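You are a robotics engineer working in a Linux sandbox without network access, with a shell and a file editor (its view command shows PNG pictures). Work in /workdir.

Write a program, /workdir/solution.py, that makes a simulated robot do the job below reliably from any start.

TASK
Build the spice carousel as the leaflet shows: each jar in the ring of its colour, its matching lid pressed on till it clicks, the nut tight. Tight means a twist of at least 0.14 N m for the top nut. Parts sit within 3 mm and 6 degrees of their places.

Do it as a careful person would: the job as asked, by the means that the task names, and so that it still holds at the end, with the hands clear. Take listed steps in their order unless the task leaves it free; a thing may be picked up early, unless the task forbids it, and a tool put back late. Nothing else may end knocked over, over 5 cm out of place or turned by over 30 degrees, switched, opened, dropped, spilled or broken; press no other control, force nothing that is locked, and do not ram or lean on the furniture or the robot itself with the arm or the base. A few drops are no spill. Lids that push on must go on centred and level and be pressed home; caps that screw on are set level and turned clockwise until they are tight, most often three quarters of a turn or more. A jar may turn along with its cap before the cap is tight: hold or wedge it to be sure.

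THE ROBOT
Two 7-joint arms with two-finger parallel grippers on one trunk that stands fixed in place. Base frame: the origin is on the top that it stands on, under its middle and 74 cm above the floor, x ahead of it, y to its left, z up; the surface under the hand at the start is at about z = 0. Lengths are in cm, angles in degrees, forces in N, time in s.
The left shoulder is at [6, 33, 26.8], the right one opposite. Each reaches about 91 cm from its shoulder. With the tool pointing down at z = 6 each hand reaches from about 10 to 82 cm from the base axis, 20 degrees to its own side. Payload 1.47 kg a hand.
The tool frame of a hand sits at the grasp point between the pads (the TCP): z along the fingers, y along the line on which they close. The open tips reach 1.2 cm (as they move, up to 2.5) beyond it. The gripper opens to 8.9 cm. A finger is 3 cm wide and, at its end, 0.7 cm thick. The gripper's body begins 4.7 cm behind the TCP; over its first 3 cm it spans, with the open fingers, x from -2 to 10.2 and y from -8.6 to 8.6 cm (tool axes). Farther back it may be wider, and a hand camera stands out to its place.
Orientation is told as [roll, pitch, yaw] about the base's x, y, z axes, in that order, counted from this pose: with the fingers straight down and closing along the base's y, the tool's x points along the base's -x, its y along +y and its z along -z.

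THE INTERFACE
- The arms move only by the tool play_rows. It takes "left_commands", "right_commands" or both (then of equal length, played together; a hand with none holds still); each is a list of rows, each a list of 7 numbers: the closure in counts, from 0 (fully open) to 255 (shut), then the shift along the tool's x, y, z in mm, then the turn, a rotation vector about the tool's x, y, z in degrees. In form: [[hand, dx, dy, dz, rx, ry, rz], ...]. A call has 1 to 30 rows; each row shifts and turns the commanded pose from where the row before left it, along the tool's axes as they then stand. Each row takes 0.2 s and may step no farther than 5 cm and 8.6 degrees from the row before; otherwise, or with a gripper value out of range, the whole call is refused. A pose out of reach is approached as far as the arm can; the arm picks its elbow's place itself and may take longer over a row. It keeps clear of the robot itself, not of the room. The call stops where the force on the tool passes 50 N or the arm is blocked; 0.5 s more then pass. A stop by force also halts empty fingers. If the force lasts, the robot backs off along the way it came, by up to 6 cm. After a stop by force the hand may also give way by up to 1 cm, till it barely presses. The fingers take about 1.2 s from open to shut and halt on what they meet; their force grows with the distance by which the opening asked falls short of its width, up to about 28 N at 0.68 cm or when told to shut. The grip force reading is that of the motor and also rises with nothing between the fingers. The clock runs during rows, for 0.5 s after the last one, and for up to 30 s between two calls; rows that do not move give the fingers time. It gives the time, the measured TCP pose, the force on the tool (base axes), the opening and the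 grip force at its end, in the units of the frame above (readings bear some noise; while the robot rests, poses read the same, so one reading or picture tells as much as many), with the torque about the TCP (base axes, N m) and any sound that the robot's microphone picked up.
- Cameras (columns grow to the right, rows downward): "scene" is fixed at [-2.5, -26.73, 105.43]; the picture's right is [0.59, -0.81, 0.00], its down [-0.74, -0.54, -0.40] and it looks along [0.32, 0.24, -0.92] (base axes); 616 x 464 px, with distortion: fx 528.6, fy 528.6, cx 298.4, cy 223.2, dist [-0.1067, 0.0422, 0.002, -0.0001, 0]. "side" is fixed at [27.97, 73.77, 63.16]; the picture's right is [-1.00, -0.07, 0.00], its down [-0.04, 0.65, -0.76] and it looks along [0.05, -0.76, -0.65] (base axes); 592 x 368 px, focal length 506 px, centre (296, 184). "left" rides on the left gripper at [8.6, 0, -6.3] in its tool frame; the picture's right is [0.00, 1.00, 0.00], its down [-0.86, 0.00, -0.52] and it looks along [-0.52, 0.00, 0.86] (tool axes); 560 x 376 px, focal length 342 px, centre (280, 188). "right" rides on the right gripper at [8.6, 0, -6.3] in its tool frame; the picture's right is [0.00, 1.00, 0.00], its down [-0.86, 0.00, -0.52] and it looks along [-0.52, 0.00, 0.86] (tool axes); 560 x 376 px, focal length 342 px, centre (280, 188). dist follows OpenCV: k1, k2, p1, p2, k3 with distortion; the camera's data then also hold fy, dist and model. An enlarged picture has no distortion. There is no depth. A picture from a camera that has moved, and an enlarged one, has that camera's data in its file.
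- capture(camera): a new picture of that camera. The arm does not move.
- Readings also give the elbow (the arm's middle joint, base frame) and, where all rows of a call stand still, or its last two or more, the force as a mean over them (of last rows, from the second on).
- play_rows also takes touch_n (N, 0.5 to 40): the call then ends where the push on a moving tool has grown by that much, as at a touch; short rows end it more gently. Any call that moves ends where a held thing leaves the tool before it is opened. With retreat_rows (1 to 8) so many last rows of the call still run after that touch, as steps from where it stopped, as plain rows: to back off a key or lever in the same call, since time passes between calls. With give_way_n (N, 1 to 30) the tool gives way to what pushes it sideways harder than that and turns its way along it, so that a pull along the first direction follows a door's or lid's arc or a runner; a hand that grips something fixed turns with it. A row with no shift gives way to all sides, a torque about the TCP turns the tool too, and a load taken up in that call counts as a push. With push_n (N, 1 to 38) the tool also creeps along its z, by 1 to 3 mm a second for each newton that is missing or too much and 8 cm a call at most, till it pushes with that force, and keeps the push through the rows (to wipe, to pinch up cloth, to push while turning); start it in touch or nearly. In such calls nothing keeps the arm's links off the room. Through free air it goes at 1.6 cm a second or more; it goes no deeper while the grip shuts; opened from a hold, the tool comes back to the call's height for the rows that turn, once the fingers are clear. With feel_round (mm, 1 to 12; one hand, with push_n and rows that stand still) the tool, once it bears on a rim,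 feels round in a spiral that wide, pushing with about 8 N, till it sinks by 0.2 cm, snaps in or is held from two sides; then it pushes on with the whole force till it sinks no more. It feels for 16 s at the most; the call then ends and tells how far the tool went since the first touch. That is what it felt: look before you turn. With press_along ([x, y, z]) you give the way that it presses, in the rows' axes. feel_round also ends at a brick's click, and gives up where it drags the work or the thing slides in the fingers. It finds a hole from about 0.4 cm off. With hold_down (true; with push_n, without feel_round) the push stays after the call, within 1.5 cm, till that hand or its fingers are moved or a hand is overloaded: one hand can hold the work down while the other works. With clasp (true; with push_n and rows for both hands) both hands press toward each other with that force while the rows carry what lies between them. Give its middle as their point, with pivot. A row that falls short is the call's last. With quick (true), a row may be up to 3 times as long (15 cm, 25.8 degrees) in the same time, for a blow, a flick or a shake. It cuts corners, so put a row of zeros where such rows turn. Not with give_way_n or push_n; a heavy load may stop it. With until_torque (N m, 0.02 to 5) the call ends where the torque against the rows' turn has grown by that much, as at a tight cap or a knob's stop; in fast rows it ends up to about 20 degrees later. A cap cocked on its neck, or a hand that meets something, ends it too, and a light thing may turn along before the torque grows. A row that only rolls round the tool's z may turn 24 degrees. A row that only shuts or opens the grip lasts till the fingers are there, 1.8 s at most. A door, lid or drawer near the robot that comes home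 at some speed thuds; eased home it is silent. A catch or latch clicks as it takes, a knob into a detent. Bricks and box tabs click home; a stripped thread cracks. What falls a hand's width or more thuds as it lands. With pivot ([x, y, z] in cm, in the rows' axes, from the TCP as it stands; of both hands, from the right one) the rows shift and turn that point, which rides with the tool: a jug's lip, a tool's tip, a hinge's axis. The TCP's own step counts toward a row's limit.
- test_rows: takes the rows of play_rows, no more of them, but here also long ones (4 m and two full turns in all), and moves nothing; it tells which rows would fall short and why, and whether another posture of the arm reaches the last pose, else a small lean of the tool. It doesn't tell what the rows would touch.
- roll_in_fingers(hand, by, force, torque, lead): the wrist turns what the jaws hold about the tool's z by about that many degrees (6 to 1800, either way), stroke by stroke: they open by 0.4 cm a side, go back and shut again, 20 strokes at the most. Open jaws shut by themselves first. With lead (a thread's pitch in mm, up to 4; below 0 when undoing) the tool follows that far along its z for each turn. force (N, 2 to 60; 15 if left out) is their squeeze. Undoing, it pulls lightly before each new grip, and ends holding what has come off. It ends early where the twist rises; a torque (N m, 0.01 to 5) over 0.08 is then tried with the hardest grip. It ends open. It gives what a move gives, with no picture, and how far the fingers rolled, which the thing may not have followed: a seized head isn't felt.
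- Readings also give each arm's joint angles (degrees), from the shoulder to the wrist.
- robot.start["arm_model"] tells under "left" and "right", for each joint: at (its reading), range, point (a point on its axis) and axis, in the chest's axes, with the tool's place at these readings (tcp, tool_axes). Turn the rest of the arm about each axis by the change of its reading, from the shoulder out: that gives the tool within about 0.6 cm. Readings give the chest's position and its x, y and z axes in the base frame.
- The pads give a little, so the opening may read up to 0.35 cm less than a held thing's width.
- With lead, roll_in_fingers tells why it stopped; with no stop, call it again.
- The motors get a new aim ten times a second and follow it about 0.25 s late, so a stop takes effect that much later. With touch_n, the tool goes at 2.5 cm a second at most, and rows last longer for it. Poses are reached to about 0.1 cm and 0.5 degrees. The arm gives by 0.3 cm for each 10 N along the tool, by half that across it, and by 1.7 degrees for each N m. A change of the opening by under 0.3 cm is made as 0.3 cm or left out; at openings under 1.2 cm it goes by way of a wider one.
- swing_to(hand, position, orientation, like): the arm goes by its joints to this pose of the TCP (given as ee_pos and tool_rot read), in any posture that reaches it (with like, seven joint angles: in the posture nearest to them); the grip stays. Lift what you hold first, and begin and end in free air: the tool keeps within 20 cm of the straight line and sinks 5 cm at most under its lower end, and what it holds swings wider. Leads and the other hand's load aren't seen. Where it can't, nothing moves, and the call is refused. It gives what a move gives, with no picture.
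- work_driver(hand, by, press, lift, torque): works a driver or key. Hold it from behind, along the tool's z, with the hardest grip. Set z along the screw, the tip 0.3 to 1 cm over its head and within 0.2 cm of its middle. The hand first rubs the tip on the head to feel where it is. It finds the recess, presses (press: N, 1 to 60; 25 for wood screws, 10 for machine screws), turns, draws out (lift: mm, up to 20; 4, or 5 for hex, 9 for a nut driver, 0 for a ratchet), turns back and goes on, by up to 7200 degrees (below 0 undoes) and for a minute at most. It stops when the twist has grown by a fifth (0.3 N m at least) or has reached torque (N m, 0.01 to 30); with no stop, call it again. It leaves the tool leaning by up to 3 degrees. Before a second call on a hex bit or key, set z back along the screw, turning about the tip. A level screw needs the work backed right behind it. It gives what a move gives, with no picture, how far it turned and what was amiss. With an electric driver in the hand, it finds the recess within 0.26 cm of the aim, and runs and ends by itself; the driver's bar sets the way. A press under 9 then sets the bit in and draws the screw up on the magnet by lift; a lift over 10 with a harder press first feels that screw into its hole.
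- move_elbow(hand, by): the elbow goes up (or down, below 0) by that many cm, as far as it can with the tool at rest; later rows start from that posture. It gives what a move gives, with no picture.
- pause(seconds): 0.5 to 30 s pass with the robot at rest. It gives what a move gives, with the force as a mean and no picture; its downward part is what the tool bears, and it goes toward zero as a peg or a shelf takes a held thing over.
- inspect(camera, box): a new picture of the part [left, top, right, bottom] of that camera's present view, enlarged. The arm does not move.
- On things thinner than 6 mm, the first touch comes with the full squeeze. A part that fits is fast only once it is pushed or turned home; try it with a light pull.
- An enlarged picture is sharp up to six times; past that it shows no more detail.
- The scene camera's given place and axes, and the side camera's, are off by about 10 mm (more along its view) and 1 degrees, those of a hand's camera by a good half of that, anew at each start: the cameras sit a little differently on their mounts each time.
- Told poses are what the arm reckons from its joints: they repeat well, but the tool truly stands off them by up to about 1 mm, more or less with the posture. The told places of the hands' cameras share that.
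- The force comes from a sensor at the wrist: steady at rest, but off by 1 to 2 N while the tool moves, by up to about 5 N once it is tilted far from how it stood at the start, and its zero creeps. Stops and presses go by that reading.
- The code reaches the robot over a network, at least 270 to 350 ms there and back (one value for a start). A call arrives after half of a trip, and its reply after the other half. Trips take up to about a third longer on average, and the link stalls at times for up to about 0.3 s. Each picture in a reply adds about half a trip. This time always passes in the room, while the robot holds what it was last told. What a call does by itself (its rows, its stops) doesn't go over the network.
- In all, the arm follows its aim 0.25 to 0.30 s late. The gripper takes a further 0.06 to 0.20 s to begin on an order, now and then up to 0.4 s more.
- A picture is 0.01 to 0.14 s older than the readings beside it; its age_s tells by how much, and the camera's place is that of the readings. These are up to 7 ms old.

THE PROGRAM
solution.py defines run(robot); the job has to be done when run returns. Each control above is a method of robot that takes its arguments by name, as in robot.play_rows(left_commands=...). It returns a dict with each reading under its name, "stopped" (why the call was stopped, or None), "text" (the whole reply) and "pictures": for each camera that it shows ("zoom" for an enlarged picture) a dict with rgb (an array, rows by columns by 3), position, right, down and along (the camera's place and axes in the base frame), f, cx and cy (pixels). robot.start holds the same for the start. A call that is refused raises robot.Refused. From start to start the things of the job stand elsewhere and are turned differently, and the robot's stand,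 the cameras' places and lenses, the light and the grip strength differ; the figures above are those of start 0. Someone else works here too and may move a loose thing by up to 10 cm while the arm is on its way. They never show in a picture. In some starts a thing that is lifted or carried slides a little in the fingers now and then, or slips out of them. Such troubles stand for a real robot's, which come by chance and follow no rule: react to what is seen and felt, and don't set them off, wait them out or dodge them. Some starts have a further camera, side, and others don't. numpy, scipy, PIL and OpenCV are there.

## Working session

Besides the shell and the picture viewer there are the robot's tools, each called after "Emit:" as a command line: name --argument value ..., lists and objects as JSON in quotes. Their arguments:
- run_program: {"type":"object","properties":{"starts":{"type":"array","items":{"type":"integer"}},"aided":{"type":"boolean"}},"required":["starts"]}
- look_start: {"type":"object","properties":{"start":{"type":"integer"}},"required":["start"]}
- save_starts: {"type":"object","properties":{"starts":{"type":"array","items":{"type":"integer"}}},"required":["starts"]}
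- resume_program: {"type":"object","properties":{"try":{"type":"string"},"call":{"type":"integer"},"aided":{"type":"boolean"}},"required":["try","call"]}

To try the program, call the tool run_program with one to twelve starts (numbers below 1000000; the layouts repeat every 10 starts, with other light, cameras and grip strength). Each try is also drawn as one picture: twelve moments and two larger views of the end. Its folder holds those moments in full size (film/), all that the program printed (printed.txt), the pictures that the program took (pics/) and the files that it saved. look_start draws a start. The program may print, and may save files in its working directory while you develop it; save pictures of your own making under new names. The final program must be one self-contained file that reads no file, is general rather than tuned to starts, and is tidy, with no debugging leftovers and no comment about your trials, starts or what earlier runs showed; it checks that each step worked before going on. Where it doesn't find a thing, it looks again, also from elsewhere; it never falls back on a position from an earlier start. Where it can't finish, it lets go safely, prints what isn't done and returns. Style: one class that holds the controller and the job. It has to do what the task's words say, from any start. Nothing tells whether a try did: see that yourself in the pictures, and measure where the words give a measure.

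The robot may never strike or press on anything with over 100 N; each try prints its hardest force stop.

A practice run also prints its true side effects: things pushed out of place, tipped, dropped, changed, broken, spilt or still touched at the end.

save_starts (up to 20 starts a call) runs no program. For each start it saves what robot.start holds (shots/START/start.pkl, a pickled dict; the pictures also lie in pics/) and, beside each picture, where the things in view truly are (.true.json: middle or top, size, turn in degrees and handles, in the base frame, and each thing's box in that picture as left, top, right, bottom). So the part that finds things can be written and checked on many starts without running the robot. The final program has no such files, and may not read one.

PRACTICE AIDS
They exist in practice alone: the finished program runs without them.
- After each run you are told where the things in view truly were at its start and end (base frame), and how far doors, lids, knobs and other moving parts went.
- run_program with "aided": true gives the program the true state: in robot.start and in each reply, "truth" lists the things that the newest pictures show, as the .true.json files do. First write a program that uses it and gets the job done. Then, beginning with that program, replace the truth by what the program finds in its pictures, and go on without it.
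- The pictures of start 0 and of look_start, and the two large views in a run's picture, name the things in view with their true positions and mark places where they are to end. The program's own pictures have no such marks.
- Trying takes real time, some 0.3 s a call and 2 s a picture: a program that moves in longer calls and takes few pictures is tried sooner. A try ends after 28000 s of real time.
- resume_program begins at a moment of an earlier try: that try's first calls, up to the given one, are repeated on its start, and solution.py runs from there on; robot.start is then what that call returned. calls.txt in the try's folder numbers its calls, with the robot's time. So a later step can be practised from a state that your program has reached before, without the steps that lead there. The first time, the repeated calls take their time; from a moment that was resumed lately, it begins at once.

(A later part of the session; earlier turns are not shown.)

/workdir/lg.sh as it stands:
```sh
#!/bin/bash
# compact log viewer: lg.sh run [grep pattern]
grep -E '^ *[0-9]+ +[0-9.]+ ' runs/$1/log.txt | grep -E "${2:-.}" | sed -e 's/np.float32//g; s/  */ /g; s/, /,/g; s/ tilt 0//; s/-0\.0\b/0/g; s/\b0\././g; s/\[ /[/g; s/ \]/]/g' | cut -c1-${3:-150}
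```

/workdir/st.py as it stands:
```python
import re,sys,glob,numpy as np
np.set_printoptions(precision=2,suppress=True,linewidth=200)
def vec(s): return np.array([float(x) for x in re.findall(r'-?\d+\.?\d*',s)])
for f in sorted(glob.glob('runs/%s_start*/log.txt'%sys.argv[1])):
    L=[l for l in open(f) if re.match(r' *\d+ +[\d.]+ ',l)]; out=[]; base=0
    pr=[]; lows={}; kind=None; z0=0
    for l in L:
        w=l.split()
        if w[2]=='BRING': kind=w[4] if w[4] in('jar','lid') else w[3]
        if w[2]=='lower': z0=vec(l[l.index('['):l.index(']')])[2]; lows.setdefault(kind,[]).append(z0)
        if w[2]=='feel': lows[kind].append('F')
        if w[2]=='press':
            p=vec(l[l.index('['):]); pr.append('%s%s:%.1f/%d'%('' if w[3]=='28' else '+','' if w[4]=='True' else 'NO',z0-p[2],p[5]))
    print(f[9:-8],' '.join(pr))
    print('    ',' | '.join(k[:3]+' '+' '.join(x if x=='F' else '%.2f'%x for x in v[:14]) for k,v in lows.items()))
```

Emit:
run_program --starts '[30,31,32,33,34,35,36,37,38,39,29,21]' --aided true

```text
start 30: the program ran to its end; ended at 1220 s after 569 calls; force stops 0; side effects: none; picture: runs/018_start30/film.png
truly, at the start (base frame, cm): carousel foot middle [39.9, -11.7, 8.4], turned -7.0 degrees; thrust washer middle [24.8, -33.3, 0.9], turned 152.0 degrees; spice turntable middle [41.4, -38.0, 2.4], turned -90.0 degrees; bamboo sleeve middle [16.9, -37.0, 4.2], turned 164.0 degrees; cayenne jar middle [42.0, 15.4, 4.4], turned 90.0 degrees; mace jar middle [33.8, 14.7, 4.4], turned -90.0 degrees; turmeric jar middle [49.5, 5.5, 4.4], turned -97.0 degrees; thyme jar middle [9.4, 23.6, 4.0], turned -93.0 degrees; poppy jar middle [34.8, 7.9, 4.4], turned 1.0 degrees; sumac jar middle [49.9, 11.7, 4.4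], turned 83.0 degrees; nigella jar middle [13.3, 4.9, 4.0], turned -7.0 degrees; sesame jar middle [33.8, 0.4, 4.0], turned 113.0 degrees; top nut middle [25.4, -45.5, 2.2], turned -90.0 degrees; red jar lid middle [33.8, 22.3, 1.2], turned -90.0 degrees; orange jar lid middle [49.0, 29.9, 1.2], turned -90.0 degrees; yellow jar lid middle [41.4, 22.3, 1.2], turned -90.0 degrees
truly, at the end (base frame, cm): carousel foot middle [39.7, -11.8, 8.4], turned -7.0 degrees; thrust washer middle [39.8, -11.9, 2.3], turned 152.0 degrees; spice turntable middle [39.8, -11.9, 4.8], turned -87.0 degrees; bamboo sleeve middle [39.8, -11.9, 11.0], turned 170.0 degrees; cayenne jar middle [31.5, -12.4, 7.6], turned 100.0 degrees; mace jar middle [34.3, -18.0, 7.6], turned -57.0 degrees; turmeric jar middle [40.2, -20.2, 7.6], turned -55.0 degrees; thyme jar middle [46.0, -17.4, 7.6], turned 164.0 degrees; poppy jar middle [48.2, -11.5, 7.6], turned 19.0 degrees; sumac jar middle [45.4, -5.8, 7.6], turned 134.0 degrees; nigella jar middle [39.3, -3.6, 7.6], turned -5.0 degrees; sesame jar middle [33.7, -6.4, 7.6], turned -177.0 degrees; top nut middle [39.7, -11.8, 17.1], turned -84.0 degrees; red jar lid middle [31.5, -12.4, 11.4], turned -170.0 degrees; orange jar lid middle [34.3, -18.0, 11.4], turned -29.0 degrees; yellow jar lid middle [40.2, -20.2, 11.4], turned -48.0 degrees
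Trying again, as the washer slipped out of the fingers.
Trying again, as a pose was out of reach.
Not clear yet, as a pose was out of reach.
Not clear yet, as a pose was out of reach.
Not clear yet, as a pose was out of reach.
Not clear yet, as a pose was out of reach.
Trying again, as the black jar is not where it was.
The carousel is built.

start 31: the program ran to its end; ended at 1054 s after 469 calls; force stops 0; side effects: none; picture: runs/018_start31/film.png
truly, at the start (base frame, cm): carousel foot middle [34.9, -15.0, 8.4], turned 111.0 degrees; thrust washer middle [7.6, -44.8, 0.5], turned -179.0 degrees; spice turntable middle [36.4, -43.0, 2.4], turned -90.0 degrees; bamboo sleeve middle [19.2, -41.7, 4.6], turned -106.0 degrees; cayenne jar middle [36.4, 2.1, 4.4], turned -90.0 degrees; mace jar middle [28.8, 9.7, 4.4], turned -90.0 degrees; turmeric jar middle [44.0, 2.1, 4.4], turned -90.0 degrees; thyme jar middle [20.7, 12.7, 4.4], turned 156.0 degrees; poppy jar middle [28.8, 2.1, 4.4], turned -90.0 degrees; sumac jar middle [44.0, 9.7, 4.4], turned -90.0 degrees; nigella jar middle [9.9, 11.2, 4.0], turned 5.0 degrees; sesame jar middle [36.4, 9.7, 4.4], turned -90.0 degrees; top nut middle [20.4, -50.5, 2.2], turned -90.0 degrees; red jar lid middle [28.8, 17.3, 1.2], turned -90.0 degrees; orange jar lid middle [44.0, 24.9, 1.2], turned -90.0 degrees; yellow jar lid middle [36.4, 17.3, 1.2], turned -90.0 degrees
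truly, at the end (base frame, cm): thrust washer middle [34.9, -15.1, 2.3], turned -142.0 degrees; spice turntable middle [34.9, -15.1, 4.8], turned -89.0 degrees; bamboo sleeve middle [34.9, -15.1, 11.0], turned -110.0 degrees; cayenne jar middle [26.6, -15.2, 7.6], turned -100.0 degrees; mace jar middle [29.1, -21.0, 7.6], turned -45.0 degrees; turmeric jar middle [35.1, -23.4, 7.6], turned -41.0 degrees; thyme jar middle [40.9, -20.9, 7.6], turned -155.0 degrees; poppy jar middle [43.3, -15.1, 7.6], turned -41.0 degrees; sumac jar middle [40.8, -9.2, 7.6], turned 141.0 degrees; nigella jar middle [34.8, -6.7, 7.6], turned 51.0 degrees; sesame jar middle [29.1, -9.4, 7.6], turned -138.0 degrees; top nut middle [34.9, -15.1, 17.1], turned -80.0 degrees; red jar lid middle [26.6, -15.2, 11.4], turned -43.0 degrees; orange jar lid middle [29.1, -21.0, 11.4], turned -32.0 degrees; yellow jar lid middle [35.1, -23.4, 11.4], turned -80.0 degrees; green jar lid middle [40.9, -20.9, 11.4], turned -67.0 degrees
The carousel is built.

start 32: the program ran to its end; ended at 1341 s after 712 calls; force stops 0; side effects: none; picture: runs/018_start32/film.png
truly, at the start (base frame, cm): carousel foot middle [36.2, -11.8, 8.4], turned 98.0 degrees; thrust washer middle [18.3, -32.5, 0.9], turned -96.0 degrees; spice turntable middle [32.9, -42.3, 2.4], turned -96.0 degrees; bamboo sleeve middle [17.0, -40.6, 4.6], turned -96.0 degrees; cayenne jar middle [36.4, 7.1, 4.4], turned -90.0 degrees; mace jar middle [28.8, 14.7, 4.4], turned -90.0 degrees; turmeric jar middle [42.8, 0.3, 4.0], turned 64.0 degrees; thyme jar middle [12.8, 9.2, 4.0], turned 36.0 degrees; poppy jar middle [28.8, 7.1, 4.4], turned -90.0 degrees; sumac jar middle [44.0, 14.7, 4.4],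 turned -90.0 degrees; nigella jar middle [21.4, 10.6, 4.4], turned -19.0 degrees; sesame jar middle [37.1, 13.6, 4.4], turned 125.0 degrees; top nut middle [16.2, -48.0, 2.2], turned -96.0 degrees; red jar lid middle [28.8, 22.3, 1.2], turned -90.0 degrees; orange jar lid middle [44.0, 29.9, 1.2], turned -90.0 degrees; yellow jar lid middle [35.3, 22.9, 1.2], turned -157.0 degrees
truly, at the end (base frame, cm): carousel foot middle [36.2, -11.8, 8.4], turned 98.0 degrees; thrust washer middle [36.2, -11.8, 2.3], turned -87.0 degrees; spice turntable middle [36.2, -11.8, 4.8], turned -106.0 degrees; bamboo sleeve middle [36.2, -11.8, 11.0], turned -92.0 degrees; cayenne jar middle [28.3, -9.5, 7.6], turned -93.0 degrees; mace jar middle [29.0, -15.8, 7.6], turned -146.0 degrees; turmeric jar middle [33.9, -19.8, 7.6], turned 124.0 degrees; thyme jar middle [40.2, -19.2, 7.6], turned 90.0 degrees; poppy jar middle [44.3, -14.2, 7.6], turned 142.0 degrees; sumac jar middle [43.5, -7.7, 7.6], turned -61.0 degrees; nigella jar middle [38.5, -3.9, 7.6], turned 29.0 degrees; sesame jar middle [32.2, -4.6, 7.6], turned -157.0 degrees; top nut middle [36.2, -11.8, 17.1], turned -89.0 degrees; red jar lid middle [28.3, -9.5, 11.4], turned -169.0 degrees; orange jar lid middle [29.0, -15.8, 11.4], turned -29.0 degrees; yellow jar lid middle [33.9, -19.8, 11.4], turned -113.0 degrees
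Trying again, as the red jar is not where it was.
Trying again, as there is no room or reach for the lid.
Not clear yet, as there is no room or reach for the lid.
Not clear yet, as there is no room or reach for the lid.
Not clear yet, as there is no room or reach for the lid.
Not clear yet, as there is no room or reach for the lid.
Trying again, as the purple lid is not where it was.
Not clear yet, as a pose was out of reach.
Not clear yet, as a pose was out of reach.
Not clear yet, as a pose was out of reach.
Not clear yet, as a pose was out of reach.
Trying again, as stopped in row 2 (left hand): the arm was blocked (arm near the robot's body); the commanded pose is now the measured one.
Not clear yet, as a pose was out of reach.
Not clear yet, as a pose was out of reach.
Not clear yet, as a pose was out of reach.
Not clear yet, as a pose was out of reach.
Leaving it out, as the purple lid is nowhere to be seen.
Not done: purple lid.

start 33: the program ran to its end; ended at 1102 s after 501 calls; force stops 0; side effects: none; picture: runs/018_start33/film.png
truly, at the start (base frame, cm): carousel foot middle [39.1, -1.8, 8.4], turned -59.0 degrees; thrust washer middle [23.4, -30.8, 0.9], turned -164.0 degrees; spice turntable middle [40.0, -32.8, 2.4], turned -92.0 degrees; bamboo sleeve middle [13.8, -21.0, 4.2], turned -137.0 degrees; cayenne jar middle [41.4, 17.1, 4.4], turned -90.0 degrees; mace jar middle [33.8, 24.7, 4.4], turned -90.0 degrees; turmeric jar middle [50.1, 17.8, 4.4], turned 171.0 degrees; thyme jar middle [25.9, 19.6, 4.4], turned 120.0 degrees; poppy jar middle [33.8, 17.1, 4.4], turned -90.0 degrees; sumac jar middle [49.0, 24.7, 4.4], turned -90.0 degrees; nigella jar middle [16.0, 17.9, 4.0], turned 111.0 degrees; sesame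 jar middle [42.8, 25.2, 4.4], turned -75.0 degrees; top nut middle [23.7, -39.6, 2.2], turned -92.0 degrees; red jar lid middle [33.8, 32.3, 1.2], turned -90.0 degrees; orange jar lid middle [49.0, 39.9, 1.2], turned -90.0 degrees; yellow jar lid middle [41.4, 32.3, 1.2], turned -90.0 degrees
truly, at the end (base frame, cm): carousel foot middle [39.1, -1.7, 8.4], turned -59.0 degrees; thrust washer middle [39.2, -1.7, 2.3], turned -176.0 degrees; spice turntable middle [39.1, -1.7, 4.8], turned -132.0 degrees; bamboo sleeve middle [39.1, -1.7, 11.0], turned -140.0 degrees; cayenne jar middle [33.0, 3.8, 7.6], turned -24.0 degrees; mace jar middle [30.9, -2.1, 7.6], turned -150.0 degrees; turmeric jar middle [33.5, -7.9, 7.6], turned -154.0 degrees; thyme jar middle [39.5, -10.1, 7.6], turned 151.0 degrees; poppy jar middle [45.2, -7.3, 7.6], turned -49.0 degrees; sumac jar middle [47.5, -1.4, 7.6], turned 174.0 degrees; nigella jar middle [44.7, 4.4, 7.6], turned 162.0 degrees; sesame jar middle [38.7, 6.5, 7.6], turned -132.0 degrees; top nut middle [39.1, -1.7, 17.1], turned -91.0 degrees; red jar lid middle [33.0, 3.8, 11.4], turned -128.0 degrees; orange jar lid middle [30.9, -2.1, 11.4], turned -76.0 degrees; yellow jar lid middle [33.5, -7.9, 11.4], turned -44.0 degrees
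The carousel is built.

start 34: the program ran to its end; ended at 1081 s after 483 calls; force stops 0; side effects: none; picture: runs/018_start34/film.png
truly, at the start (base frame, cm): carousel foot middle [41.4, -14.3, 8.4], turned 84.0 degrees; thrust washer middle [23.2, -33.9, 0.9], turned -67.0 degrees; spice turntable middle [40.0, -37.5, 2.4], turned -88.0 degrees; bamboo sleeve middle [16.0, -34.3, 4.2], turned 135.0 degrees; cayenne jar middle [41.4, 7.1, 4.4], turned -90.0 degrees; mace jar middle [31.7, 0.6, 4.0], turned 3.0 degrees; turmeric jar middle [49.0, 7.1, 4.4], turned -90.0 degrees; thyme jar middle [10.8, 4.8, 4.0], turned 125.0 degrees; poppy jar middle [35.4, 11.0, 4.4], turned -173.0 degrees; sumac jar middle [49.0, 14.7, 4.4], turned -90.0 degrees; nigella jar middle [11.0, 12.6, 4.0], turned 39.0 degrees; sesame jar middle [41.4, 14.7, 4.4], turned -90.0 degrees; top nut middle [24.2, -45.5, 2.2], turned -88.0 degrees; red jar lid middle [33.8, 22.3, 1.2], turned -90.0 degrees; orange jar lid middle [49.0, 29.9, 1.2], turned -90.0 degrees; yellow jar lid middle [41.4, 22.3, 1.2], turned -90.0 degrees
truly, at the end (base frame, cm): carousel foot middle [41.3, -14.4, 8.4], turned 84.0 degrees; thrust washer middle [41.3, -14.5, 2.3], turned -65.0 degrees; spice turntable middle [41.3, -14.5, 4.8], turned -89.0 degrees; bamboo sleeve middle [41.4, -14.5, 11.0], turned 135.0 degrees; cayenne jar middle [33.1, -14.7, 7.6], turned -77.0 degrees; mace jar middle [35.6, -20.5, 7.6], turned -57.0 degrees; turmeric jar middle [41.5, -22.8, 7.6], turned -43.0 degrees; thyme jar middle [47.4, -20.3, 7.6], turned 98.0 degrees; poppy jar middle [49.7, -14.3, 7.6], turned -131.0 degrees; sumac jar middle [47.1, -8.5, 7.6], turned 130.0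 degrees; nigella jar middle [41.2, -6.3, 7.6], turned 84.0 degrees; sesame jar middle [35.4, -8.7, 7.6], turned -139.0 degrees; top nut middle [41.3, -14.4, 17.1], turned -81.0 degrees; red jar lid middle [33.1, -14.7, 11.4], turned -45.0 degrees; orange jar lid middle [35.6, -20.5, 11.4], turned -8.0 degrees; yellow jar lid middle [41.5, -22.8, 11.4], turned -137.0 degrees
Trying again, as the fingers missed the yellow lid.
Trying again, as the yellow lid is not where it was.
The carousel is built.

start 35: the program ran to its end; ended at 1037 s after 464 calls; force stops 0; side effects: none; picture: runs/018_start35/film.png
truly, at the start (base frame, cm): carousel foot middle [37.8, -8.6, 8.4], turned 170.0 degrees; thrust washer middle [22.5, -32.9, 0.9], turned -92.0 degrees; spice turntable middle [37.8, -41.8, 2.4], turned -92.0 degrees; bamboo sleeve middle [21.7, -39.6, 4.6], turned -81.0 degrees; cayenne jar middle [41.4, 7.1, 4.4], turned -90.0 degrees; mace jar middle [33.0, 15.8, 4.4], turned -155.0 degrees; turmeric jar middle [49.1, 5.5, 4.4], turned -87.0 degrees; thyme jar middle [25.9, 6.4, 4.4], turned 1.0 degrees; poppy jar middle [32.2, 7.6, 4.4], turned 178.0 degrees; sumac jar middle [48.8, 12.0, 4.4], turned -26.0 degrees; nigella jar middle [17.7, 17.7, 4.0], turned -95.0 degrees; sesame jar middle [41.4, 14.7, 4.4], turned -90.0 degrees; top nut middle [21.5, -48.6, 2.2], turned -92.0 degrees; red jar lid middle [33.8, 22.3, 1.2], turned -90.0 degrees; orange jar lid middle [49.0, 29.9, 1.2], turned -90.0 degrees; yellow jar lid middle [42.4, 22.2, 1.2], turned 125.0 degrees
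truly, at the end (base frame, cm): carousel foot middle [37.8, -8.7, 8.4], turned 169.0 degrees; thrust washer middle [37.8, -8.7, 2.3], turned -97.0 degrees; spice turntable middle [37.9, -8.7, 4.8], turned -92.0 degrees; bamboo sleeve middle [37.9, -8.7, 11.0], turned -79.0 degrees; cayenne jar middle [29.6, -8.5, 7.6], turned -91.0 degrees; mace jar middle [31.8, -14.4, 7.6], turned -109.0 degrees; turmeric jar middle [37.5, -17.1, 7.6], turned -38.0 degrees; thyme jar middle [43.5, -14.9, 7.6], turned 24.0 degrees; poppy jar middle [46.2, -9.1, 7.6], turned -137.0 degrees; sumac jar middle [43.9, -3.1, 7.6], turned -172.0 degrees; nigella jar middle [38.1, -0.5, 7.6], turned -52.0 degrees; sesame jar middle [32.3, -2.7, 7.6], turned -132.0 degrees; top nut middle [37.8, -8.7, 17.1], turned -90.0 degrees; red jar lid middle [29.6, -8.5, 11.4], turned -111.0 degrees; orange jar lid middle [31.8, -14.4, 11.4], turned -13.0 degrees; yellow jar lid middle [37.5, -17.1, 11.4], turned 134.0 degrees
The carousel is built.

start 36: the program ran to its end; ended at 1073 s after 484 calls; force stops 0; side effects: none; picture: runs/018_start36/film.png
truly, at the start (base frame, cm): carousel foot middle [41.8, -14.2, 8.4], turned -176.0 degrees; thrust washer middle [16.2, -26.6, 0.5], turned -52.0 degrees; spice turntable middle [41.4, -38.0, 2.4], turned -90.0 degrees; bamboo sleeve middle [15.1, -40.3, 4.2], turned -13.0 degrees; cayenne jar middle [43.0, 0.5, 4.0], turned 72.0 degrees; mace jar middle [28.3, 0.5, 4.0], turned 49.0 degrees; turmeric jar middle [49.0, 7.1, 4.4], turned -90.0 degrees; thyme jar middle [30.0, 21.4, 4.4], turned 83.0 degrees; poppy jar middle [32.8, 14.5, 4.4], turned 51.0 degrees; sumac jar middle [49.0, 14.7, 4.4], turned -90.0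 degrees; nigella jar middle [15.7, 8.1, 4.0], turned -29.0 degrees; sesame jar middle [40.0, 9.1, 4.4], turned 101.0 degrees; top nut middle [25.4, -45.5, 2.2], turned -90.0 degrees; red jar lid middle [37.0, 23.1, 1.2], turned 1.0 degrees; orange jar lid middle [49.0, 29.9, 1.2], turned -90.0 degrees; yellow jar lid middle [42.2, 15.7, 1.2], turned -86.0 degrees
truly, at the end (base frame, cm): carousel foot middle [41.8, -14.3, 8.4], turned -177.0 degrees; thrust washer middle [41.8, -14.3, 2.3], turned -49.0 degrees; spice turntable middle [41.9, -14.3, 4.8], turned -79.0 degrees; bamboo sleeve middle [41.9, -14.3, 11.0], turned -13.0 degrees; cayenne jar middle [33.6, -15.8, 7.6], turned 57.0 degrees; mace jar middle [37.3, -21.1, 7.6], turned 93.0 degrees; turmeric jar middle [43.4, -22.5, 7.6], turned 6.0 degrees; thyme jar middle [48.7, -19.1, 7.6], turned 140.0 degrees; poppy jar middle [50.1, -12.8, 7.6], turned 101.0 degrees; sumac jar middle [46.6, -7.5, 7.6], turned 133.0 degrees; nigella jar middle [40.3, -6.2, 7.6], turned 13.0 degrees; sesame jar middle [35.0, -9.7, 7.6], turned -178.0 degrees; top nut middle [41.8, -14.3, 17.1], turned -81.0 degrees; red jar lid middle [33.6, -15.8, 11.4], turned -46.0 degrees; orange jar lid middle [37.3, -21.1, 11.4], turned -21.0 degrees; yellow jar lid middle [43.4, -22.5, 11.4], turned -32.0 degrees
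The carousel is built.

start 37: the program ran to its end; ended at 291 s after 310 calls; force stops 0; side effects: none; picture: runs/018_start37/film.png
truly, at the start (base frame, cm): carousel foot middle [32.2, -10.3, 8.4], turned 124.0 degrees; thrust washer middle [25.2, -33.5, 0.9], turned 77.0 degrees; spice turntable middle [41.4, -38.0, 2.4], turned -90.0 degrees; bamboo sleeve middle [14.7, -28.1, 4.2], turned 140.0 degrees; cayenne jar middle [41.4, 7.1, 4.4], turned -90.0 degrees; mace jar middle [33.8, 14.7, 4.4], turned -90.0 degrees; turmeric jar middle [49.0, 7.1, 4.4], turned -90.0 degrees; thyme jar middle [25.9, 22.3, 4.4], turned 47.0 degrees; poppy jar middle [34.5, 5.6, 4.4], turned -152.0 degrees; sumac jar middle [49.0, 14.7, 4.4], turned -90.0 degrees; nigella jar middle [12.1, 5.3, 4.0], turned 57.0 degrees; sesame jar middle [41.4, 14.7, 4.4], turned -90.0 degrees; top nut middle [25.4, -45.5, 2.2], turned -90.0 degrees; red jar lid middle [33.8, 22.3, 1.2], turned -90.0 degrees; orange jar lid middle [49.0, 29.9, 1.2], turned -90.0 degrees; yellow jar lid middle [41.4, 22.3, 1.2], turned -90.0 degrees
truly, at the end (base frame, cm): carousel foot middle [38.7, -11.8, 8.4], turned 125.0 degrees; thrust washer middle [38.6, -11.9, 2.3], turned 43.0 degrees; spice turntable middle [38.7, -11.8, 4.8], turned -87.0 degrees; bamboo sleeve middle [14.7, -28.1, 4.2], turned 140.0 degrees; cayenne jar middle [41.4, 7.1, 4.4], turned -90.0 degrees; mace jar middle [33.8, 14.7, 4.4], turned -90.0 degrees; turmeric jar middle [49.0, 7.1, 4.4], turned -90.0 degrees; thyme jar middle [25.9, 22.3, 4.4], turned 47.0 degrees; poppy jar middle [34.5, 5.6, 4.4], turned -152.0 degrees; sumac jar middle [49.0, 14.7, 4.4], turned -90.0 degrees;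 nigella jar middle [12.1, 5.3, 4.0], turned 57.0 degrees; sesame jar middle [41.4, 14.7, 4.4], turned -90.0 degrees; top nut middle [25.4, -45.5, 2.2], turned -90.0 degrees; red jar lid middle [33.8, 22.3, 1.2], turned -90.0 degrees; orange jar lid middle [49.0, 29.9, 1.2], turned -90.0 degrees; yellow jar lid middle [41.4, 22.3, 1.2], turned -90.0 degrees
Trying again, as a pose was out of reach.
Trying again, as there is no room or reach for the sleeve.
Trying again, as there is no room or reach for the sleeve.
Trying again, as there is no room or reach for the sleeve.
Trying again, as there is no room or reach for the sleeve.
Trying again, as there is no room or reach for the sleeve.
Trying again, as there is no room or reach for the sleeve.
Trying again, as there is no room or reach for the sleeve.
Trying again, as there is no room or reach for the sleeve.
Trying again, as there is no room or reach for the sleeve.
Trying again, as there is no room or reach for the sleeve.
Trying again, as there is no room or reach for the sleeve.
Trying again, as there is no room or reach for the sleeve.
Trying again, as there is no room or reach for the sleeve.
Not done: sleeve, nut, red jar, orange jar, yellow jar, green jar, blue jar, purple jar, black jar, white jar, red lid, orange lid, yellow lid, green lid, blue lid, purple lid, black lid, white lid.

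start 38: the program ran to its end; ended at 1087 s after 495 calls; force stops 0; side effects: none; picture: runs/018_start38/film.png
truly, at the start (base frame, cm): carousel foot middle [34.8, -13.8, 8.4], turned 57.0 degrees; thrust washer middle [25.3, -31.4, 0.9], turned -89.0 degrees; spice turntable middle [41.1, -39.3, 2.4], turned -89.0 degrees; bamboo sleeve middle [24.4, -42.6, 4.6], turned 174.0 degrees; cayenne jar middle [41.4, 7.1, 4.4], turned -90.0 degrees; mace jar middle [35.3, 13.5, 4.4], turned 18.0 degrees; turmeric jar middle [38.2, 0.5, 4.0], turned -163.0 degrees; thyme jar middle [28.4, 15.3, 4.4], turned 88.0 degrees; poppy jar middle [33.8, 7.1, 4.4], turned -90.0 degrees; sumac jar middle [49.0, 14.7, 4.4], turned -90.0 degrees; nigella jar middle [15.0, 7.2, 4.0], turned -121.0 degrees; sesame jar middle [41.4, 14.7, 4.4], turned -90.0 degrees; top nut middle [25.2, -47.1, 2.2], turned -89.0 degrees; red jar lid middle [37.9, 23.9, 1.2], turned 91.0 degrees; orange jar lid middle [49.0, 29.9, 1.2], turned -90.0 degrees; yellow jar lid middle [47.1, 21.5, 1.2], turned -124.0 degrees
truly, at the end (base frame, cm): carousel foot middle [34.8, -13.8, 8.4], turned 57.0 degrees; thrust washer middle [34.8, -13.8, 2.3], turned -90.0 degrees; spice turntable middle [34.8, -13.8, 4.8], turned -90.0 degrees; bamboo sleeve middle [34.8, -13.8, 11.0], turned 173.0 degrees; cayenne jar middle [26.5, -13.9, 7.6], turned -86.0 degrees; mace jar middle [29.0, -19.7, 7.6], turned 64.0 degrees; turmeric jar middle [34.8, -22.2, 7.6], turned -123.0 degrees; thyme jar middle [40.7, -19.8, 7.6], turned 140.0 degrees; poppy jar middle [43.2, -13.9, 7.6], turned -47.0 degrees; sumac jar middle [40.8, -8.0, 7.6], turned 142.0 degrees; nigella jar middle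 [34.8, -5.6, 7.6], turned -81.0 degrees; sesame jar middle [29.0, -8.0, 7.6], turned -137.0 degrees; top nut middle [34.8, -13.8, 17.1], turned -84.0 degrees; red jar lid middle [26.5, -13.9, 11.4], turned 4.0 degrees; orange jar lid middle [29.0, -19.7, 11.4], turned -31.0 degrees; yellow jar lid middle [34.8, -22.2, 11.4], turned -85.0 degrees
Trying again, as the fingers missed the red lid.
Trying again, as the red lid is not where it was.
The carousel is built.

start 39: the program ran to its end; ended at 1071 s after 481 calls; force stops 0; side effects: none; picture: runs/018_start39/film.png
truly, at the start (base frame, cm): carousel foot middle [34.5, -13.2, 8.4], turned 85.0 degrees; thrust washer middle [23.8, -35.0, 0.9], turned -121.0 degrees; spice turntable middle [40.8, -42.4, 2.4], turned -88.0 degrees; bamboo sleeve middle [27.1, -45.2, 4.6], turned -85.0 degrees; cayenne jar middle [48.4, -4.4, 4.0], turned 148.0 degrees; mace jar middle [33.8, 9.7, 4.4], turned -90.0 degrees; turmeric jar middle [49.4, 3.2, 4.4], turned -120.0 degrees; thyme jar middle [9.1, 10.6, 4.0], turned -104.0 degrees; poppy jar middle [36.6, 2.5, 4.4], turned -141.0 degrees; sumac jar middle [49.0, 9.7, 4.4], turned -90.0 degrees; nigella jar middle [15.9, 0.8, 4.0], turned 76.0 degrees; sesame jar middle [42.5, 11.7, 4.4], turned -103.0 degrees; top nut middle [25.2, -50.6, 2.2], turned -88.0 degrees; red jar lid middle [33.8, 17.3, 1.2], turned -90.0 degrees; orange jar lid middle [49.0, 24.9, 1.2], turned -90.0 degrees; yellow jar lid middle [41.3, 18.4, 1.2], turned -170.0 degrees
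truly, at the end (base frame, cm): carousel foot middle [34.5, -13.3, 8.4], turned 83.0 degrees; thrust washer middle [34.5, -13.3, 2.3], turned -118.0 degrees; spice turntable middle [34.5, -13.3, 4.8], turned -90.0 degrees; bamboo sleeve middle [34.5, -13.3, 11.0], turned -90.0 degrees; cayenne jar middle [26.2, -13.3, 7.6], turned 163.0 degrees; mace jar middle [28.6, -19.2, 7.6], turned -65.0 degrees; turmeric jar middle [34.4, -21.7, 7.6], turned -82.0 degrees; thyme jar middle [40.4, -19.3, 7.6], turned -41.0 degrees; poppy jar middle [42.9, -13.4, 7.6], turned -124.0 degrees; sumac jar middle [40.5, -7.5, 7.6], turned 135.0 degrees; nigella jar middle [34.6, -5.1, 7.6], turned 113.0 degrees; sesame jar middle [28.8, -7.5, 7.6], turned -26.0 degrees; top nut middle [34.5, -13.3, 17.1], turned -39.0 degrees; red jar lid middle [26.2, -13.3, 11.4], turned -163.0 degrees; orange jar lid middle [28.6, -19.2, 11.4], turned -26.0 degrees; yellow jar lid middle [34.4, -21.7, 11.4], turned -138.0 degrees
Trying again, as the fingers missed the nut.
Trying again, as the nut is not where it was.
The carousel is built.

start 29: the program ran to its end; ended at 1053 s after 475 calls; force stops 0; side effects: none; picture: runs/018_start29/film.png
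truly, at the start (base frame, cm): carousel foot middle [34.5, -13.2, 8.4], turned 85.0 degrees; thrust washer middle [23.8, -35.0, 0.9], turned -121.0 degrees; spice turntable middle [40.8, -42.4, 2.4], turned -88.0 degrees; bamboo sleeve middle [27.1, -45.2, 4.6], turned -85.0 degrees; cayenne jar middle [48.4, -4.4, 4.0], turned 148.0 degrees; mace jar middle [33.8, 9.7, 4.4], turned -90.0 degrees; turmeric jar middle [49.4, 3.2, 4.4], turned -120.0 degrees; thyme jar middle [9.1, 10.6, 4.0], turned -104.0 degrees; poppy jar middle [36.6, 2.5, 4.4], turned -141.0 degrees; sumac jar middle [49.0, 9.7, 4.4], turned -90.0 degrees; nigella jar middle [15.9, 0.8, 4.0], turned 76.0 degrees; sesame jar middle [42.5, 11.7, 4.4], turned -103.0 degrees; top nut middle [25.2, -50.6, 2.2], turned -88.0 degrees; red jar lid middle [33.8, 17.3, 1.2], turned -90.0 degrees; orange jar lid middle [49.0, 24.9, 1.2], turned -90.0 degrees; yellow jar lid middle [41.3, 18.4, 1.2], turned -170.0 degrees
truly, at the end (base frame, cm): carousel foot middle [34.5, -13.2, 8.4], turned 85.0 degrees; spice turntable middle [34.6, -13.3, 4.8], turned -77.0 degrees; bamboo sleeve middle [34.6, -13.3, 11.0], turned -85.0 degrees; cayenne jar middle [26.5, -15.1, 7.6], turned 152.0 degrees; mace jar middle [30.1, -20.4, 7.6], turned -177.0 degrees; turmeric jar middle [36.3, -21.5, 7.6], turned -77.0 degrees; thyme jar middle [41.6, -17.8, 7.6], turned -24.0 degrees; poppy jar middle [42.7, -11.5, 7.6], turned 59.0 degrees; sumac jar middle [39.0, -6.3, 7.6], turned -31.0 degrees; nigella jar middle [32.8, -5.2, 7.6], turned 121.0 degrees; sesame jar middle [27.7, -8.8, 7.6], turned -153.0 degrees; top nut middle [34.5, -13.2, 17.1], turned -82.0 degrees; red jar lid middle [26.5, -15.1, 11.4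], turned -95.0 degrees; orange jar lid middle [30.1, -20.4, 11.4], turned -14.0 degrees; yellow jar lid middle [36.3, -21.5, 11.4], turned -124.0 degrees; green jar lid middle [41.6, -17.8, 11.4], turned -29.0 degrees
Trying again, as the orange jar is not where it was.
The carousel is built.

start 21: the program ran to its end; ended at 1073 s after 486 calls; force stops 0; side effects: none; picture: runs/018_start21/film.png
truly, at the start (base frame, cm): carousel foot middle [34.9, -15.1, 8.4], turned 111.0 degrees; thrust washer middle [7.6, -44.8, 0.5], turned -179.0 degrees; spice turntable middle [36.4, -43.0, 2.4], turned -90.0 degrees; bamboo sleeve middle [19.2, -41.7, 4.6], turned -106.0 degrees; cayenne jar middle [36.4, 2.1, 4.4], turned -90.0 degrees; mace jar middle [28.8, 9.7, 4.4], turned -90.0 degrees; turmeric jar middle [44.0, 2.1, 4.4], turned -90.0 degrees; thyme jar middle [20.7, 12.7, 4.4], turned 156.0 degrees; poppy jar middle [28.8, 2.1, 4.4], turned -90.0 degrees; sumac jar middle [44.0, 9.7, 4.4], turned -90.0 degrees; nigella jar middle [9.9, 11.2, 4.0], turned 5.0 degrees; sesame jar middle [36.4, 9.7, 4.4], turned -90.0 degrees; top nut middle [20.4, -50.5, 2.2], turned -90.0 degrees; red jar lid middle [28.8, 17.3, 1.2], turned -90.0 degrees; orange jar lid middle [44.0, 24.9, 1.2], turned -90.0 degrees; yellow jar lid middle [36.4, 17.3, 1.2], turned -90.0 degrees
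truly, at the end (base frame, cm): carousel foot middle [34.9, -15.1, 8.4], turned 111.0 degrees; thrust washer middle [34.9, -15.1, 2.3], turned -149.0 degrees; spice turntable middle [34.9, -15.1, 4.8], turned -95.0 degrees; bamboo sleeve middle [34.9, -15.1, 11.0], turned -118.0 degrees; cayenne jar middle [26.5, -14.4, 7.6], turned -65.0 degrees; mace jar middle [28.6, -20.4, 7.6], turned -54.0 degrees; turmeric jar middle [34.1, -23.4, 7.6], turned -51.0 degrees; thyme jar middle [40.2, -21.6, 7.6], turned -157.0 degrees; poppy jar middle [43.3, -15.9, 7.6], turned -69.0 degrees; sumac jar middle [41.2, -9.8, 7.6], turned 137.0 degrees; nigella jar middle [35.6, -6.9, 7.6], turned 41.0 degrees; sesame jar middle [29.7, -8.8, 7.6], turned -146.0 degrees; top nut middle [34.9, -15.1, 17.1], turned -86.0 degrees; red jar lid middle [26.5, -14.4, 11.4], turned -54.0 degrees; orange jar lid middle [28.6, -20.4, 11.4], turned -39.0 degrees; yellow jar lid middle [34.1, -23.4, 11.4], turned -81.0 degrees
Trying again, as the washer slipped out of the fingers.
The carousel is built.
```

```bash
cd /workdir; for s in 30 37; do echo == $s; ./lg.sh 018_start$s 'TROUBLE|WATCH|PICK|spot|found|test:|>>' 230 | head -22; done
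```

```text
== 30
 31 53.4 PICK washer right 0 -181 rise .0 cost 5.0 [24.7 -33.25 .39]
 39 87.6 spot [20.5 -4. .] 6.0
 41 88.8 >> ['stopped in row 1 (right hand): the held thing left the tool; the commanded pose is now the measured one']
 41 88.8 TROUBLE the washer slipped out of the fingers
 49 99.2 found washer m .00 [24.7 -33.29 .42] d lean [.0,0] yaw 27.8 err [0,.01,.02] 
 50 99.2 PICK washer right -34 -146 rise .0 cost 4.7 [24.7 -33.29 .42]
 85 166.7 PICK white jar right 0 -150 rise .0 cost .1 [33.84 .43 -.02]
 93 180.8 spot [19. -4. .] 6.2
 101 195.1 PICK turntable right -33 -143 rise .0 cost 1.1 [41.32 -37.96 .41]
 124 251.1 PICK sleeve right -33 -200 rise .0 cost 1.2 [16.73 -36.91 -.04]
 147 292.8 PICK nut right 0 -183 rise .0 cost .4 [25.28 -45.42 .4]
 164 377.3 >> ['fingers rolled: 720.0','strokes: 6']
 165 433.3 >> ['fingers rolled: 720.0','strokes: 6']
 166 495.6 >> ['fingers rolled: 700.0','strokes: 7','stopped: the twist at the wrist rose to the torque asked for']
 171 502.9 PICK red jar left 0 34 rise .0 cost .6 [42.07 15.43 .36]
 191 538.4 PICK orange jar left 0 52 rise .0 cost .0 [33.88 14.73 .38]
 211 572.1 PICK yellow jar left 0 83 rise .0 cost .0 [49.54 5.52 .4]
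 231 605.7 PICK green jar left -33 110 rise .0 cost 5.1 [9.53 23.56 -.01]
 240 622.9 spot [20.5 -13. .] 4.6
 241 622.9 test: left hand would fall short: row 3,4,5 (row 3: the arm would meet the other arm; short by 2.4 cm and 6.0 degrees; no clear posture reaches the last pose from here; it does with the tool turned by [-1
 242 622.9 test: left hand would fall short: row 5,6 (row 5: the arm would meet the other arm; short by 3.8 cm and .0 degrees; no clear posture reaches the last pose from here; it does with the tool turned by [-12.0
 249 639.8 >> ['left hand out of reach,approached as far as the arm can: row 3 (row 3: the arm would meet the other arm; short by 1.8 cm and .0 degrees)']
== 37
 30 53.2 WATCH foot [32.2,-10.3,8.4] -> [38.6,-11.8,8.4]
 31 53.2 PICK washer right -34 -141 rise .0 cost 3.9 [25.13 -33.47 .42]
 71 144.7 PICK turntable right -33 -213 rise .0 cost 1.2 [41.24 -38.04 .41]
 94 202.1 PICK sleeve right -33 -150 rise .0 cost 1.2 [14.53 -28.11 -.03]
 100 212.9 >> ["right hand out of reach,approached as far as the arm can: row 11 (row 11: the arm would meet the robot's body; short by .5 cm and .0 degrees)"]
 100 212.9 TROUBLE a pose was out of reach
 102 214.6 test: right hand would fall short: row 3 (row 3: the arm would meet the robot's body; short by .9 cm and .0 degrees; no clear posture reaches the last pose from here; it does with the tool turned by [-3.0
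 103 214.6 test: right hand would fall short: row 3 (row 3: the arm would meet the robot's body; short by 1.2 cm and .0 degrees; no clear posture reaches the last pose from here)
 104 214.6 test: right hand would fall short: row 3 (row 3: the arm would meet the robot's body; short by 1.1 cm and .0 degrees; no clear posture reaches the last pose from here; it does with the tool turned by [14.0
 105 214.6 test: right hand would fall short: row 3 (row 3: the arm would meet the robot's body; short by 1.7 cm and .0 degrees; no clear posture reaches the last pose from here)
 106 214.6 test: right hand would fall short: row 3 (row 3: the arm would meet the robot's body; short by 2.0 cm and .0 degrees; no clear posture reaches the last pose from here)
 107 214.6 test: right hand would fall short: row 3 (row 3: the arm would meet the robot's body; short by 2.7 cm and .0 degrees; no clear posture reaches the last pose from here)
 108 214.6 test: right hand would fall short: row 4 (row 4: the arm would meet the robot's body; short by 2.3 cm and 1.0 degrees; no clear posture reaches the last pose from here)
 109 214.6 test: right hand would fall short: row 4 (row 4: the arm would meet the robot's body; short by 2.7 cm and .0 degrees; no clear posture reaches the last pose from here)
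 110 214.6 test: right hand would fall short: row 4 (row 4: the arm would meet the robot's body; short by 2.7 cm and 1.0 degrees; no clear posture reaches the last pose from here)
 111 214.6 test: right hand would fall short: row 4 (row 4: the arm would meet the robot's body; short by 3.0 cm and .0 degrees; no clear posture reaches the last pose from here)
 112 214.6 test: right hand would fall short: row 4 (row 4: the arm would meet the robot's body; short by 2.7 cm and 1.0 degrees; no clear posture reaches the last pose from here)
 113 214.6 test: right hand would fall short: row 4 (row 4: the arm would meet the robot's body; short by 3.2 cm and 1.0 degrees; no clear posture reaches the last pose from here)
 114 214.6 test: right hand would fall short: row 4 (row 4: the arm would meet the robot's body; short by 3.1 cm and 1.0 degrees; no clear posture reaches the last pose from here)
 115 214.6 test: right hand would fall short: row 4 (row 4: the arm would meet the robot's body; short by 3.2 cm and 1.0 degrees; no clear posture reaches the last pose from here)
 116 214.6 test: right hand would fall short: row 5 (row 5: the arm would meet the robot's body; short by 3.1 cm and 1.0 degrees; no clear posture reaches the last pose from here)
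 117 214.6 test: right hand would fall short: row 5 (row 5: the arm would meet the robot's body; short by 3.5 cm and 1.0 degrees; no clear posture reaches the last pose from here)
```

```bash
cd /workdir; ./lg.sh 018_start32 'TROUBLE|WATCH|PICK|spot|found|test:|>>|BRING' 200 | grep -v snap | awk '$1>380' | cut -c1-200 | uniq -f2 | head -50; python3 st.py 018 | cut -c1-230
```

```text
 381 873.4 spot [16. -4. .] 6.3
 389 888.9 PICK green lid left 0 100 rise .0 cost .3 [16.01 -4.03 .]
 398 903.7 BRING green lid 0 179 [40.33 -18.82 10.8]
 410 927.5 PICK blue lid left 0 9 rise .0 cost .7 [43.98 22.41 .4]
 419 946.4 BRING blue lid 0 44 [44.2 -13.77 10.8]
 431 969.8 test: left hand would fall short: row 5,6,7 (row 5: the arm would meet the robot's body; short by 7.7 cm and 12.0 degrees; another posture of the arm reaches the last pose)
 432 969.8 PICK purple lid left -33 25 rise .0 cost 6.0 [3.57 18.66 .06]
 441 992.0 spot [16. -4. .] 6.3
 442 992.0 test: left hand would fall short: row 1,2,3,4,5 (row 1: the arm would meet the robot's body; short by 3.7 cm and 7.0 degrees; another posture of the arm reaches the last pose)
 443 992.0 test: left hand would fall short: row 1,2,3,4,5 (row 1: the arm would meet the robot's body; short by 4.0 cm and 9.0 degrees; another posture of the arm reaches the last pose)
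 444 992.0 test: left hand would fall short: row 1,2,3,4,5,6 (row 1: the arm would meet the robot's body; short by 1.4 cm and 3.0 degrees; another posture of the arm reaches the last pose)
 445 992.0 test: left hand would fall short: row 1,2,3,4,5,6 (row 1: the arm would meet the robot's body; short by 1.9 cm and 5.0 degrees; another posture of the arm reaches the last pose)
 446 992.0 test: left hand would fall short: row 1,2,3,4,5,6 (row 1: the arm would meet the robot's body; short by 2.5 cm and 8.0 degrees; another posture of the arm reaches the last pose)
 447 992.0 test: left hand would fall short: row 1,2,3,4,5,6,7,8,9,10 (row 1: the arm would meet the robot's body; short by .4 cm and 2.0 degrees; another posture of the arm reaches the last pose)
 448 992.0 test: left hand would fall short: row 1,2,3,4,5,6,7,8,9 (row 1: the arm would meet the robot's body; short by .7 cm and 3.0 degrees; another posture of the arm reaches the last pose)
 449 992.0 test: left hand would fall short: row 1,2,3,4,5 (row 1: the arm would meet the robot's body; short by 3.7 cm and 7.0 degrees; another posture of the arm reaches the last pose)
 450 992.0 test: left hand would fall short: row 1,2,3,4,5 (row 1: the arm would meet the robot's body; short by 4.0 cm and 9.0 degrees; another posture of the arm reaches the last pose)
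 451 992.0 test: left hand would fall short: row 1,2,3,4,5,6 (row 1: the arm would meet the robot's body; short by 1.4 cm and 3.0 degrees; another posture of the arm reaches the last pose)
 452 992.0 test: left hand would fall short: row 1,2,3,4,5,6 (row 1: the arm would meet the robot's body; short by 1.9 cm and 5.0 degrees; another posture of the arm reaches the last pose)
 453 992.0 test: left hand would fall short: row 1,2,3,4,5,6 (row 1: the arm would meet the robot's body; short by 2.5 cm and 8.0 degrees; another posture of the arm reaches the last pose)
 454 992.0 test: left hand would fall short: row 1,2,3,4,5,6,7,8,9,10 (row 1: the arm would meet the robot's body; short by .4 cm and 2.0 degrees; another posture of the arm reaches the last pose)
 455 992.0 test: left hand would fall short: row 1,2,3,4,5,6,7,8,9 (row 1: the arm would meet the robot's body; short by .7 cm and 3.0 degrees; another posture of the arm reaches the last pose)
 456 992.0 test: left hand would fall short: row 1,2,3,4,5 (row 1: the arm would meet the robot's body; short by 3.7 cm and 7.0 degrees; another posture of the arm reaches the last pose)
 457 992.0 test: left hand would fall short: row 1,2,3,4,5 (row 1: the arm would meet the robot's body; short by 4.0 cm and 9.0 degrees; another posture of the arm reaches the last pose)
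 457 992.0 TROUBLE there is no room or reach for the lid
 457 992.0 spot [16. -4. .] 6.3
 458 992.0 test: left hand would fall short: row 1,2,3,4,5 (row 1: the arm would meet the robot's body; short by 3.7 cm and 7.0 degrees; another posture of the arm reaches the last pose)
 459 992.0 test: left hand would fall short: row 1,2,3,4,5 (row 1: the arm would meet the robot's body; short by 4.0 cm and 9.0 degrees; another posture of the arm reaches the last pose)
 460 992.0 test: left hand would fall short: row 1,2,3,4,5,6 (row 1: the arm would meet the robot's body; short by 1.4 cm and 3.0 degrees; another posture of the arm reaches the last pose)
 461 992.0 test: left hand would fall short: row 1,2,3,4,5,6 (row 1: the arm would meet the robot's body; short by 1.9 cm and 5.0 degrees; another posture of the arm reaches the last pose)
 462 992.0 test: left hand would fall short: row 1,2,3,4,5,6 (row 1: the arm would meet the robot's body; short by 2.5 cm and 8.0 degrees; another posture of the arm reaches the last pose)
 463 992.0 test: left hand would fall short: row 1,2,3,4,5,6,7,8,9,10 (row 1: the arm would meet the robot's body; short by .4 cm and 2.0 degrees; another posture of the arm reaches the last pose)
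 464 992.0 test: left hand would fall short: row 1,2,3,4,5,6,7,8,9 (row 1: the arm would meet the robot's body; short by .7 cm and 3.0 degrees; another posture of the arm reaches the last pose)
 465 992.0 test: left hand would fall short: row 1,2,3,4,5 (row 1: the arm would meet the robot's body; short by 3.7 cm and 7.0 degrees; another posture of the arm reaches the last pose)
 466 992.0 test: left hand would fall short: row 1,2,3,4,5 (row 1: the arm would meet the robot's body; short by 4.0 cm and 9.0 degrees; another posture of the arm reaches the last pose)
 467 992.0 test: left hand would fall short: row 1,2,3,4,5,6 (row 1: the arm would meet the robot's body; short by 1.4 cm and 3.0 degrees; another posture of the arm reaches the last pose)
 468 992.0 test: left hand would fall short: row 1,2,3,4,5,6 (row 1: the arm would meet the robot's body; short by 1.9 cm and 5.0 degrees; another posture of the arm reaches the last pose)
 469 992.0 test: left hand would fall short: row 1,2,3,4,5,6 (row 1: the arm would meet the robot's body; short by 2.5 cm and 8.0 degrees; another posture of the arm reaches the last pose)
 470 992.0 test: left hand would fall short: row 1,2,3,4,5,6,7,8,9,10 (row 1: the arm would meet the robot's body; short by .4 cm and 2.0 degrees; another posture of the arm reaches the last pose)
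 471 992.0 test: left hand would fall short: row 1,2,3,4,5,6,7,8,9 (row 1: the arm would meet the robot's body; short by .7 cm and 3.0 degrees; another posture of the arm reaches the last pose)
 472 992.0 test: left hand would fall short: row 1,2,3,4,5 (row 1: the arm would meet the robot's body; short by 3.7 cm and 7.0 degrees; another posture of the arm reaches the last pose)
 473 992.0 test: left hand would fall short: row 1,2,3,4,5 (row 1: the arm would meet the robot's body; short by 4.0 cm and 9.0 degrees; another posture of the arm reaches the last pose)
 473 992.0 TROUBLE2 there is no room or reach for the lid
 473 992.0 spot [16. -4. .] 6.3
 474 992.0 test: left hand would fall short: row 1,2,3,4,5 (row 1: the arm would meet the robot's body; short by 3.7 cm and 7.0 degrees; another posture of the arm reaches the last pose)
 475 992.0 test: left hand would fall short: row 1,2,3,4,5 (row 1: the arm would meet the robot's body; short by 4.0 cm and 9.0 degrees; another posture of the arm reaches the last pose)
 476 992.0 test: left hand would fall short: row 1,2,3,4,5,6 (row 1: the arm would meet the robot's body; short by 1.4 cm and 3.0 degrees; another posture of the arm reaches the last pose)
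 477 992.0 test: left hand would fall short: row 1,2,3,4,5,6 (row 1: the arm would meet the robot's body; short by 1.9 cm and 5.0 degrees; another posture of the arm reaches the last pose)
 478 992.0 test: left hand would fall short: row 1,2,3,4,5,6 (row 1: the arm would meet the robot's body; short by 2.5 cm and 8.0 degrees; another posture of the arm reaches the last pose)
 479 992.0 test: left hand would fall short: row 1,2,3,4,5,6,7,8,9,10 (row 1: the arm would meet the robot's body; short by .4 cm and 2.0 degrees; another posture of the arm reaches the last pose)
start21 NO:1.2/22 +NO:-1.4/22 +:1.4/26 :0.8/26 :0.9/25 :1.0/28 :0.4/28 :0.5/26 :1.4/21 :1.4/21
     was 13.95 1.80 | tur 16.71 F 2.81 | sle 13.98 6.94 | nut 15.94 | jar 3.67 3.99 3.97 3.95 4.06 4.08 4.02 4.09 | lid 10.85 10.80 10.83 10.86 10.91 10.79 10.83 10.77
start29 :0.4/26 :0.7/27 :0.6/27 :1.0/25 :1.2/23 :1.3/22 :1.3/26 :1.5/22
     was 13.79 1.71 | tur 15.86 F 6.54 2.95 | sle 14.02 6.68 | nut 16.10 | jar 3.60 3.50 3.69 3.59 3.56 3.66 3.63 3.99 | lid 10.82 10.78 10.80 10.72 10.77 10.80 10.88 10.87
start30 :1.2/22 :0.4/27 :0.7/27 :1.3/20 :0.4/27 :0.4/26 NO:1.0/22 +:-3.1/29 :1.4/21
     was 16.02 F 8.65 8.11 4.14 4.15 4.08 1.84 | tur 14.39 F 4.12 2.93 | sle 13.88 9.51 7.08 | nut 16.17 | jar 3.55 3.49 3.78 3.93 3.55 3.87 3.62 4.02 | lid 10.79 10.77 10.74 10.79 10.73 10.74 10.70 10.79
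start31 :1.3/22 :0.6/25 :0.6/26 :1.4/22 :0.4/28 :0.7/25 NO:1.2/22 +:-2.5/26 :1.3/22
     was 13.86 6.01 1.74 | tur 15.02 F 5.74 2.83 | sle 13.80 10.34 6.81 | nut 16.09 | jar 3.77 4.00 4.01 4.05 4.07 4.01 3.95 4.04 | lid 10.79 10.84 10.85 10.75 10.90 10.75 10.82 10.85
start32 :1.3/22 :1.2/22 :1.3/22 :1.4/23 :0.4/28 :0.4/26 :1.5/22
     was 15.30 F 1.90 | tur 15.25 F 7.45 3.06 | sle 14.02 8.86 7.10 | nut 16.57 F 16.06 | jar 3.64 3.76 3.87 3.95 3.80 3.89 3.68 4.10 | lid 10.73 10.74 10.75 10.81 10.71 10.66 10.81
start33 :1.5/21 :0.4/26 :1.1/22 :0.5/27 :1.4/22 :1.3/23 :0.4/26 :1.2/22
     was 13.87 3.22 2.80 2.79 2.79 2.80 2.82 1.86 | tur 14.24 F 5.25 2.90 | sle 13.81 8.63 6.86 | nut 16.41 | jar 3.57 3.52 3.55 3.59 4.19 3.63 3.72 3.65 | lid 10.76 10.88 10.78 10.77 10.74 10.72 10.78 10.83
start34 :1.3/21 :1.3/21 :0.5/27 :1.0/26 :0.4/27 :1.1/22 :1.1/25 :1.2/22
     was 15.82 F 7.37 2.16 | tur 13.89 3.13 | sle 13.83 7.07 | nut 16.32 | jar 3.73 3.94 3.90 3.91 4.02 3.98 3.66 4.09 | lid 10.72 10.74 10.85 10.77 10.86 10.78 10.73 10.75
start35 :0.4/27 :1.2/22 :0.4/26 :0.8/27 :0.4/27 :0.9/22 :0.9/27 :1.3/22
     was 15.22 F 2.65 2.28 | tur 13.93 2.94 | sle 14.05 10.61 6.80 | nut 16.81 F 16.39 | jar 3.93 3.88 3.97 3.93 3.88 3.94 3.88 4.00 | lid 10.75 10.70 10.82 10.75 10.74 10.73 10.77 10.81
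start36 :1.5/21 :0.4/27 :0.4/27 :0.9/24 :1.5/23 NO:1.4/21 +:-1.7/24 :1.0/25 :1.5/20
     was 14.05 1.87 | tur 16.55 F 2.85 | sle 13.89 11.57 6.97 | nut 16.21 | jar 3.51 3.63 3.80 3.95 3.98 3.87 3.75 4.09 | lid 10.77 10.75 10.79 10.78 10.71 10.68 10.75 10.72
start37 
     was 15.17 F 5.66 1.92 | tur 15.41 F 4.74 2.96
start38 :1.3/22 :0.4/26 :1.0/26 :1.0/27 :0.5/26 :1.0/20 :1.2/22 :1.4/22
     was 14.02 1.80 | tur 13.90 7.17 2.82 | sle 14.15 7.06 | nut 16.32 | jar 3.88 3.84 3.94 3.98 4.00 3.97 3.73 4.01 | lid 10.71 10.71 10.80 10.73 10.72 10.80 10.80 10.81
start39 :0.9/24 :0.9/25 :0.9/27 :1.2/23 :0.9/24 :0.4/27 :1.0/23 :1.0/23
     was 13.82 6.71 1.94 | tur 14.36 F 2.85 | sle 14.02 6.89 | nut 16.12 | jar 3.77 3.57 3.57 3.93 3.58 3.61 3.58 3.58 | lid 10.80 10.76 10.77 10.79 10.77 10.74 10.75 10.86
```

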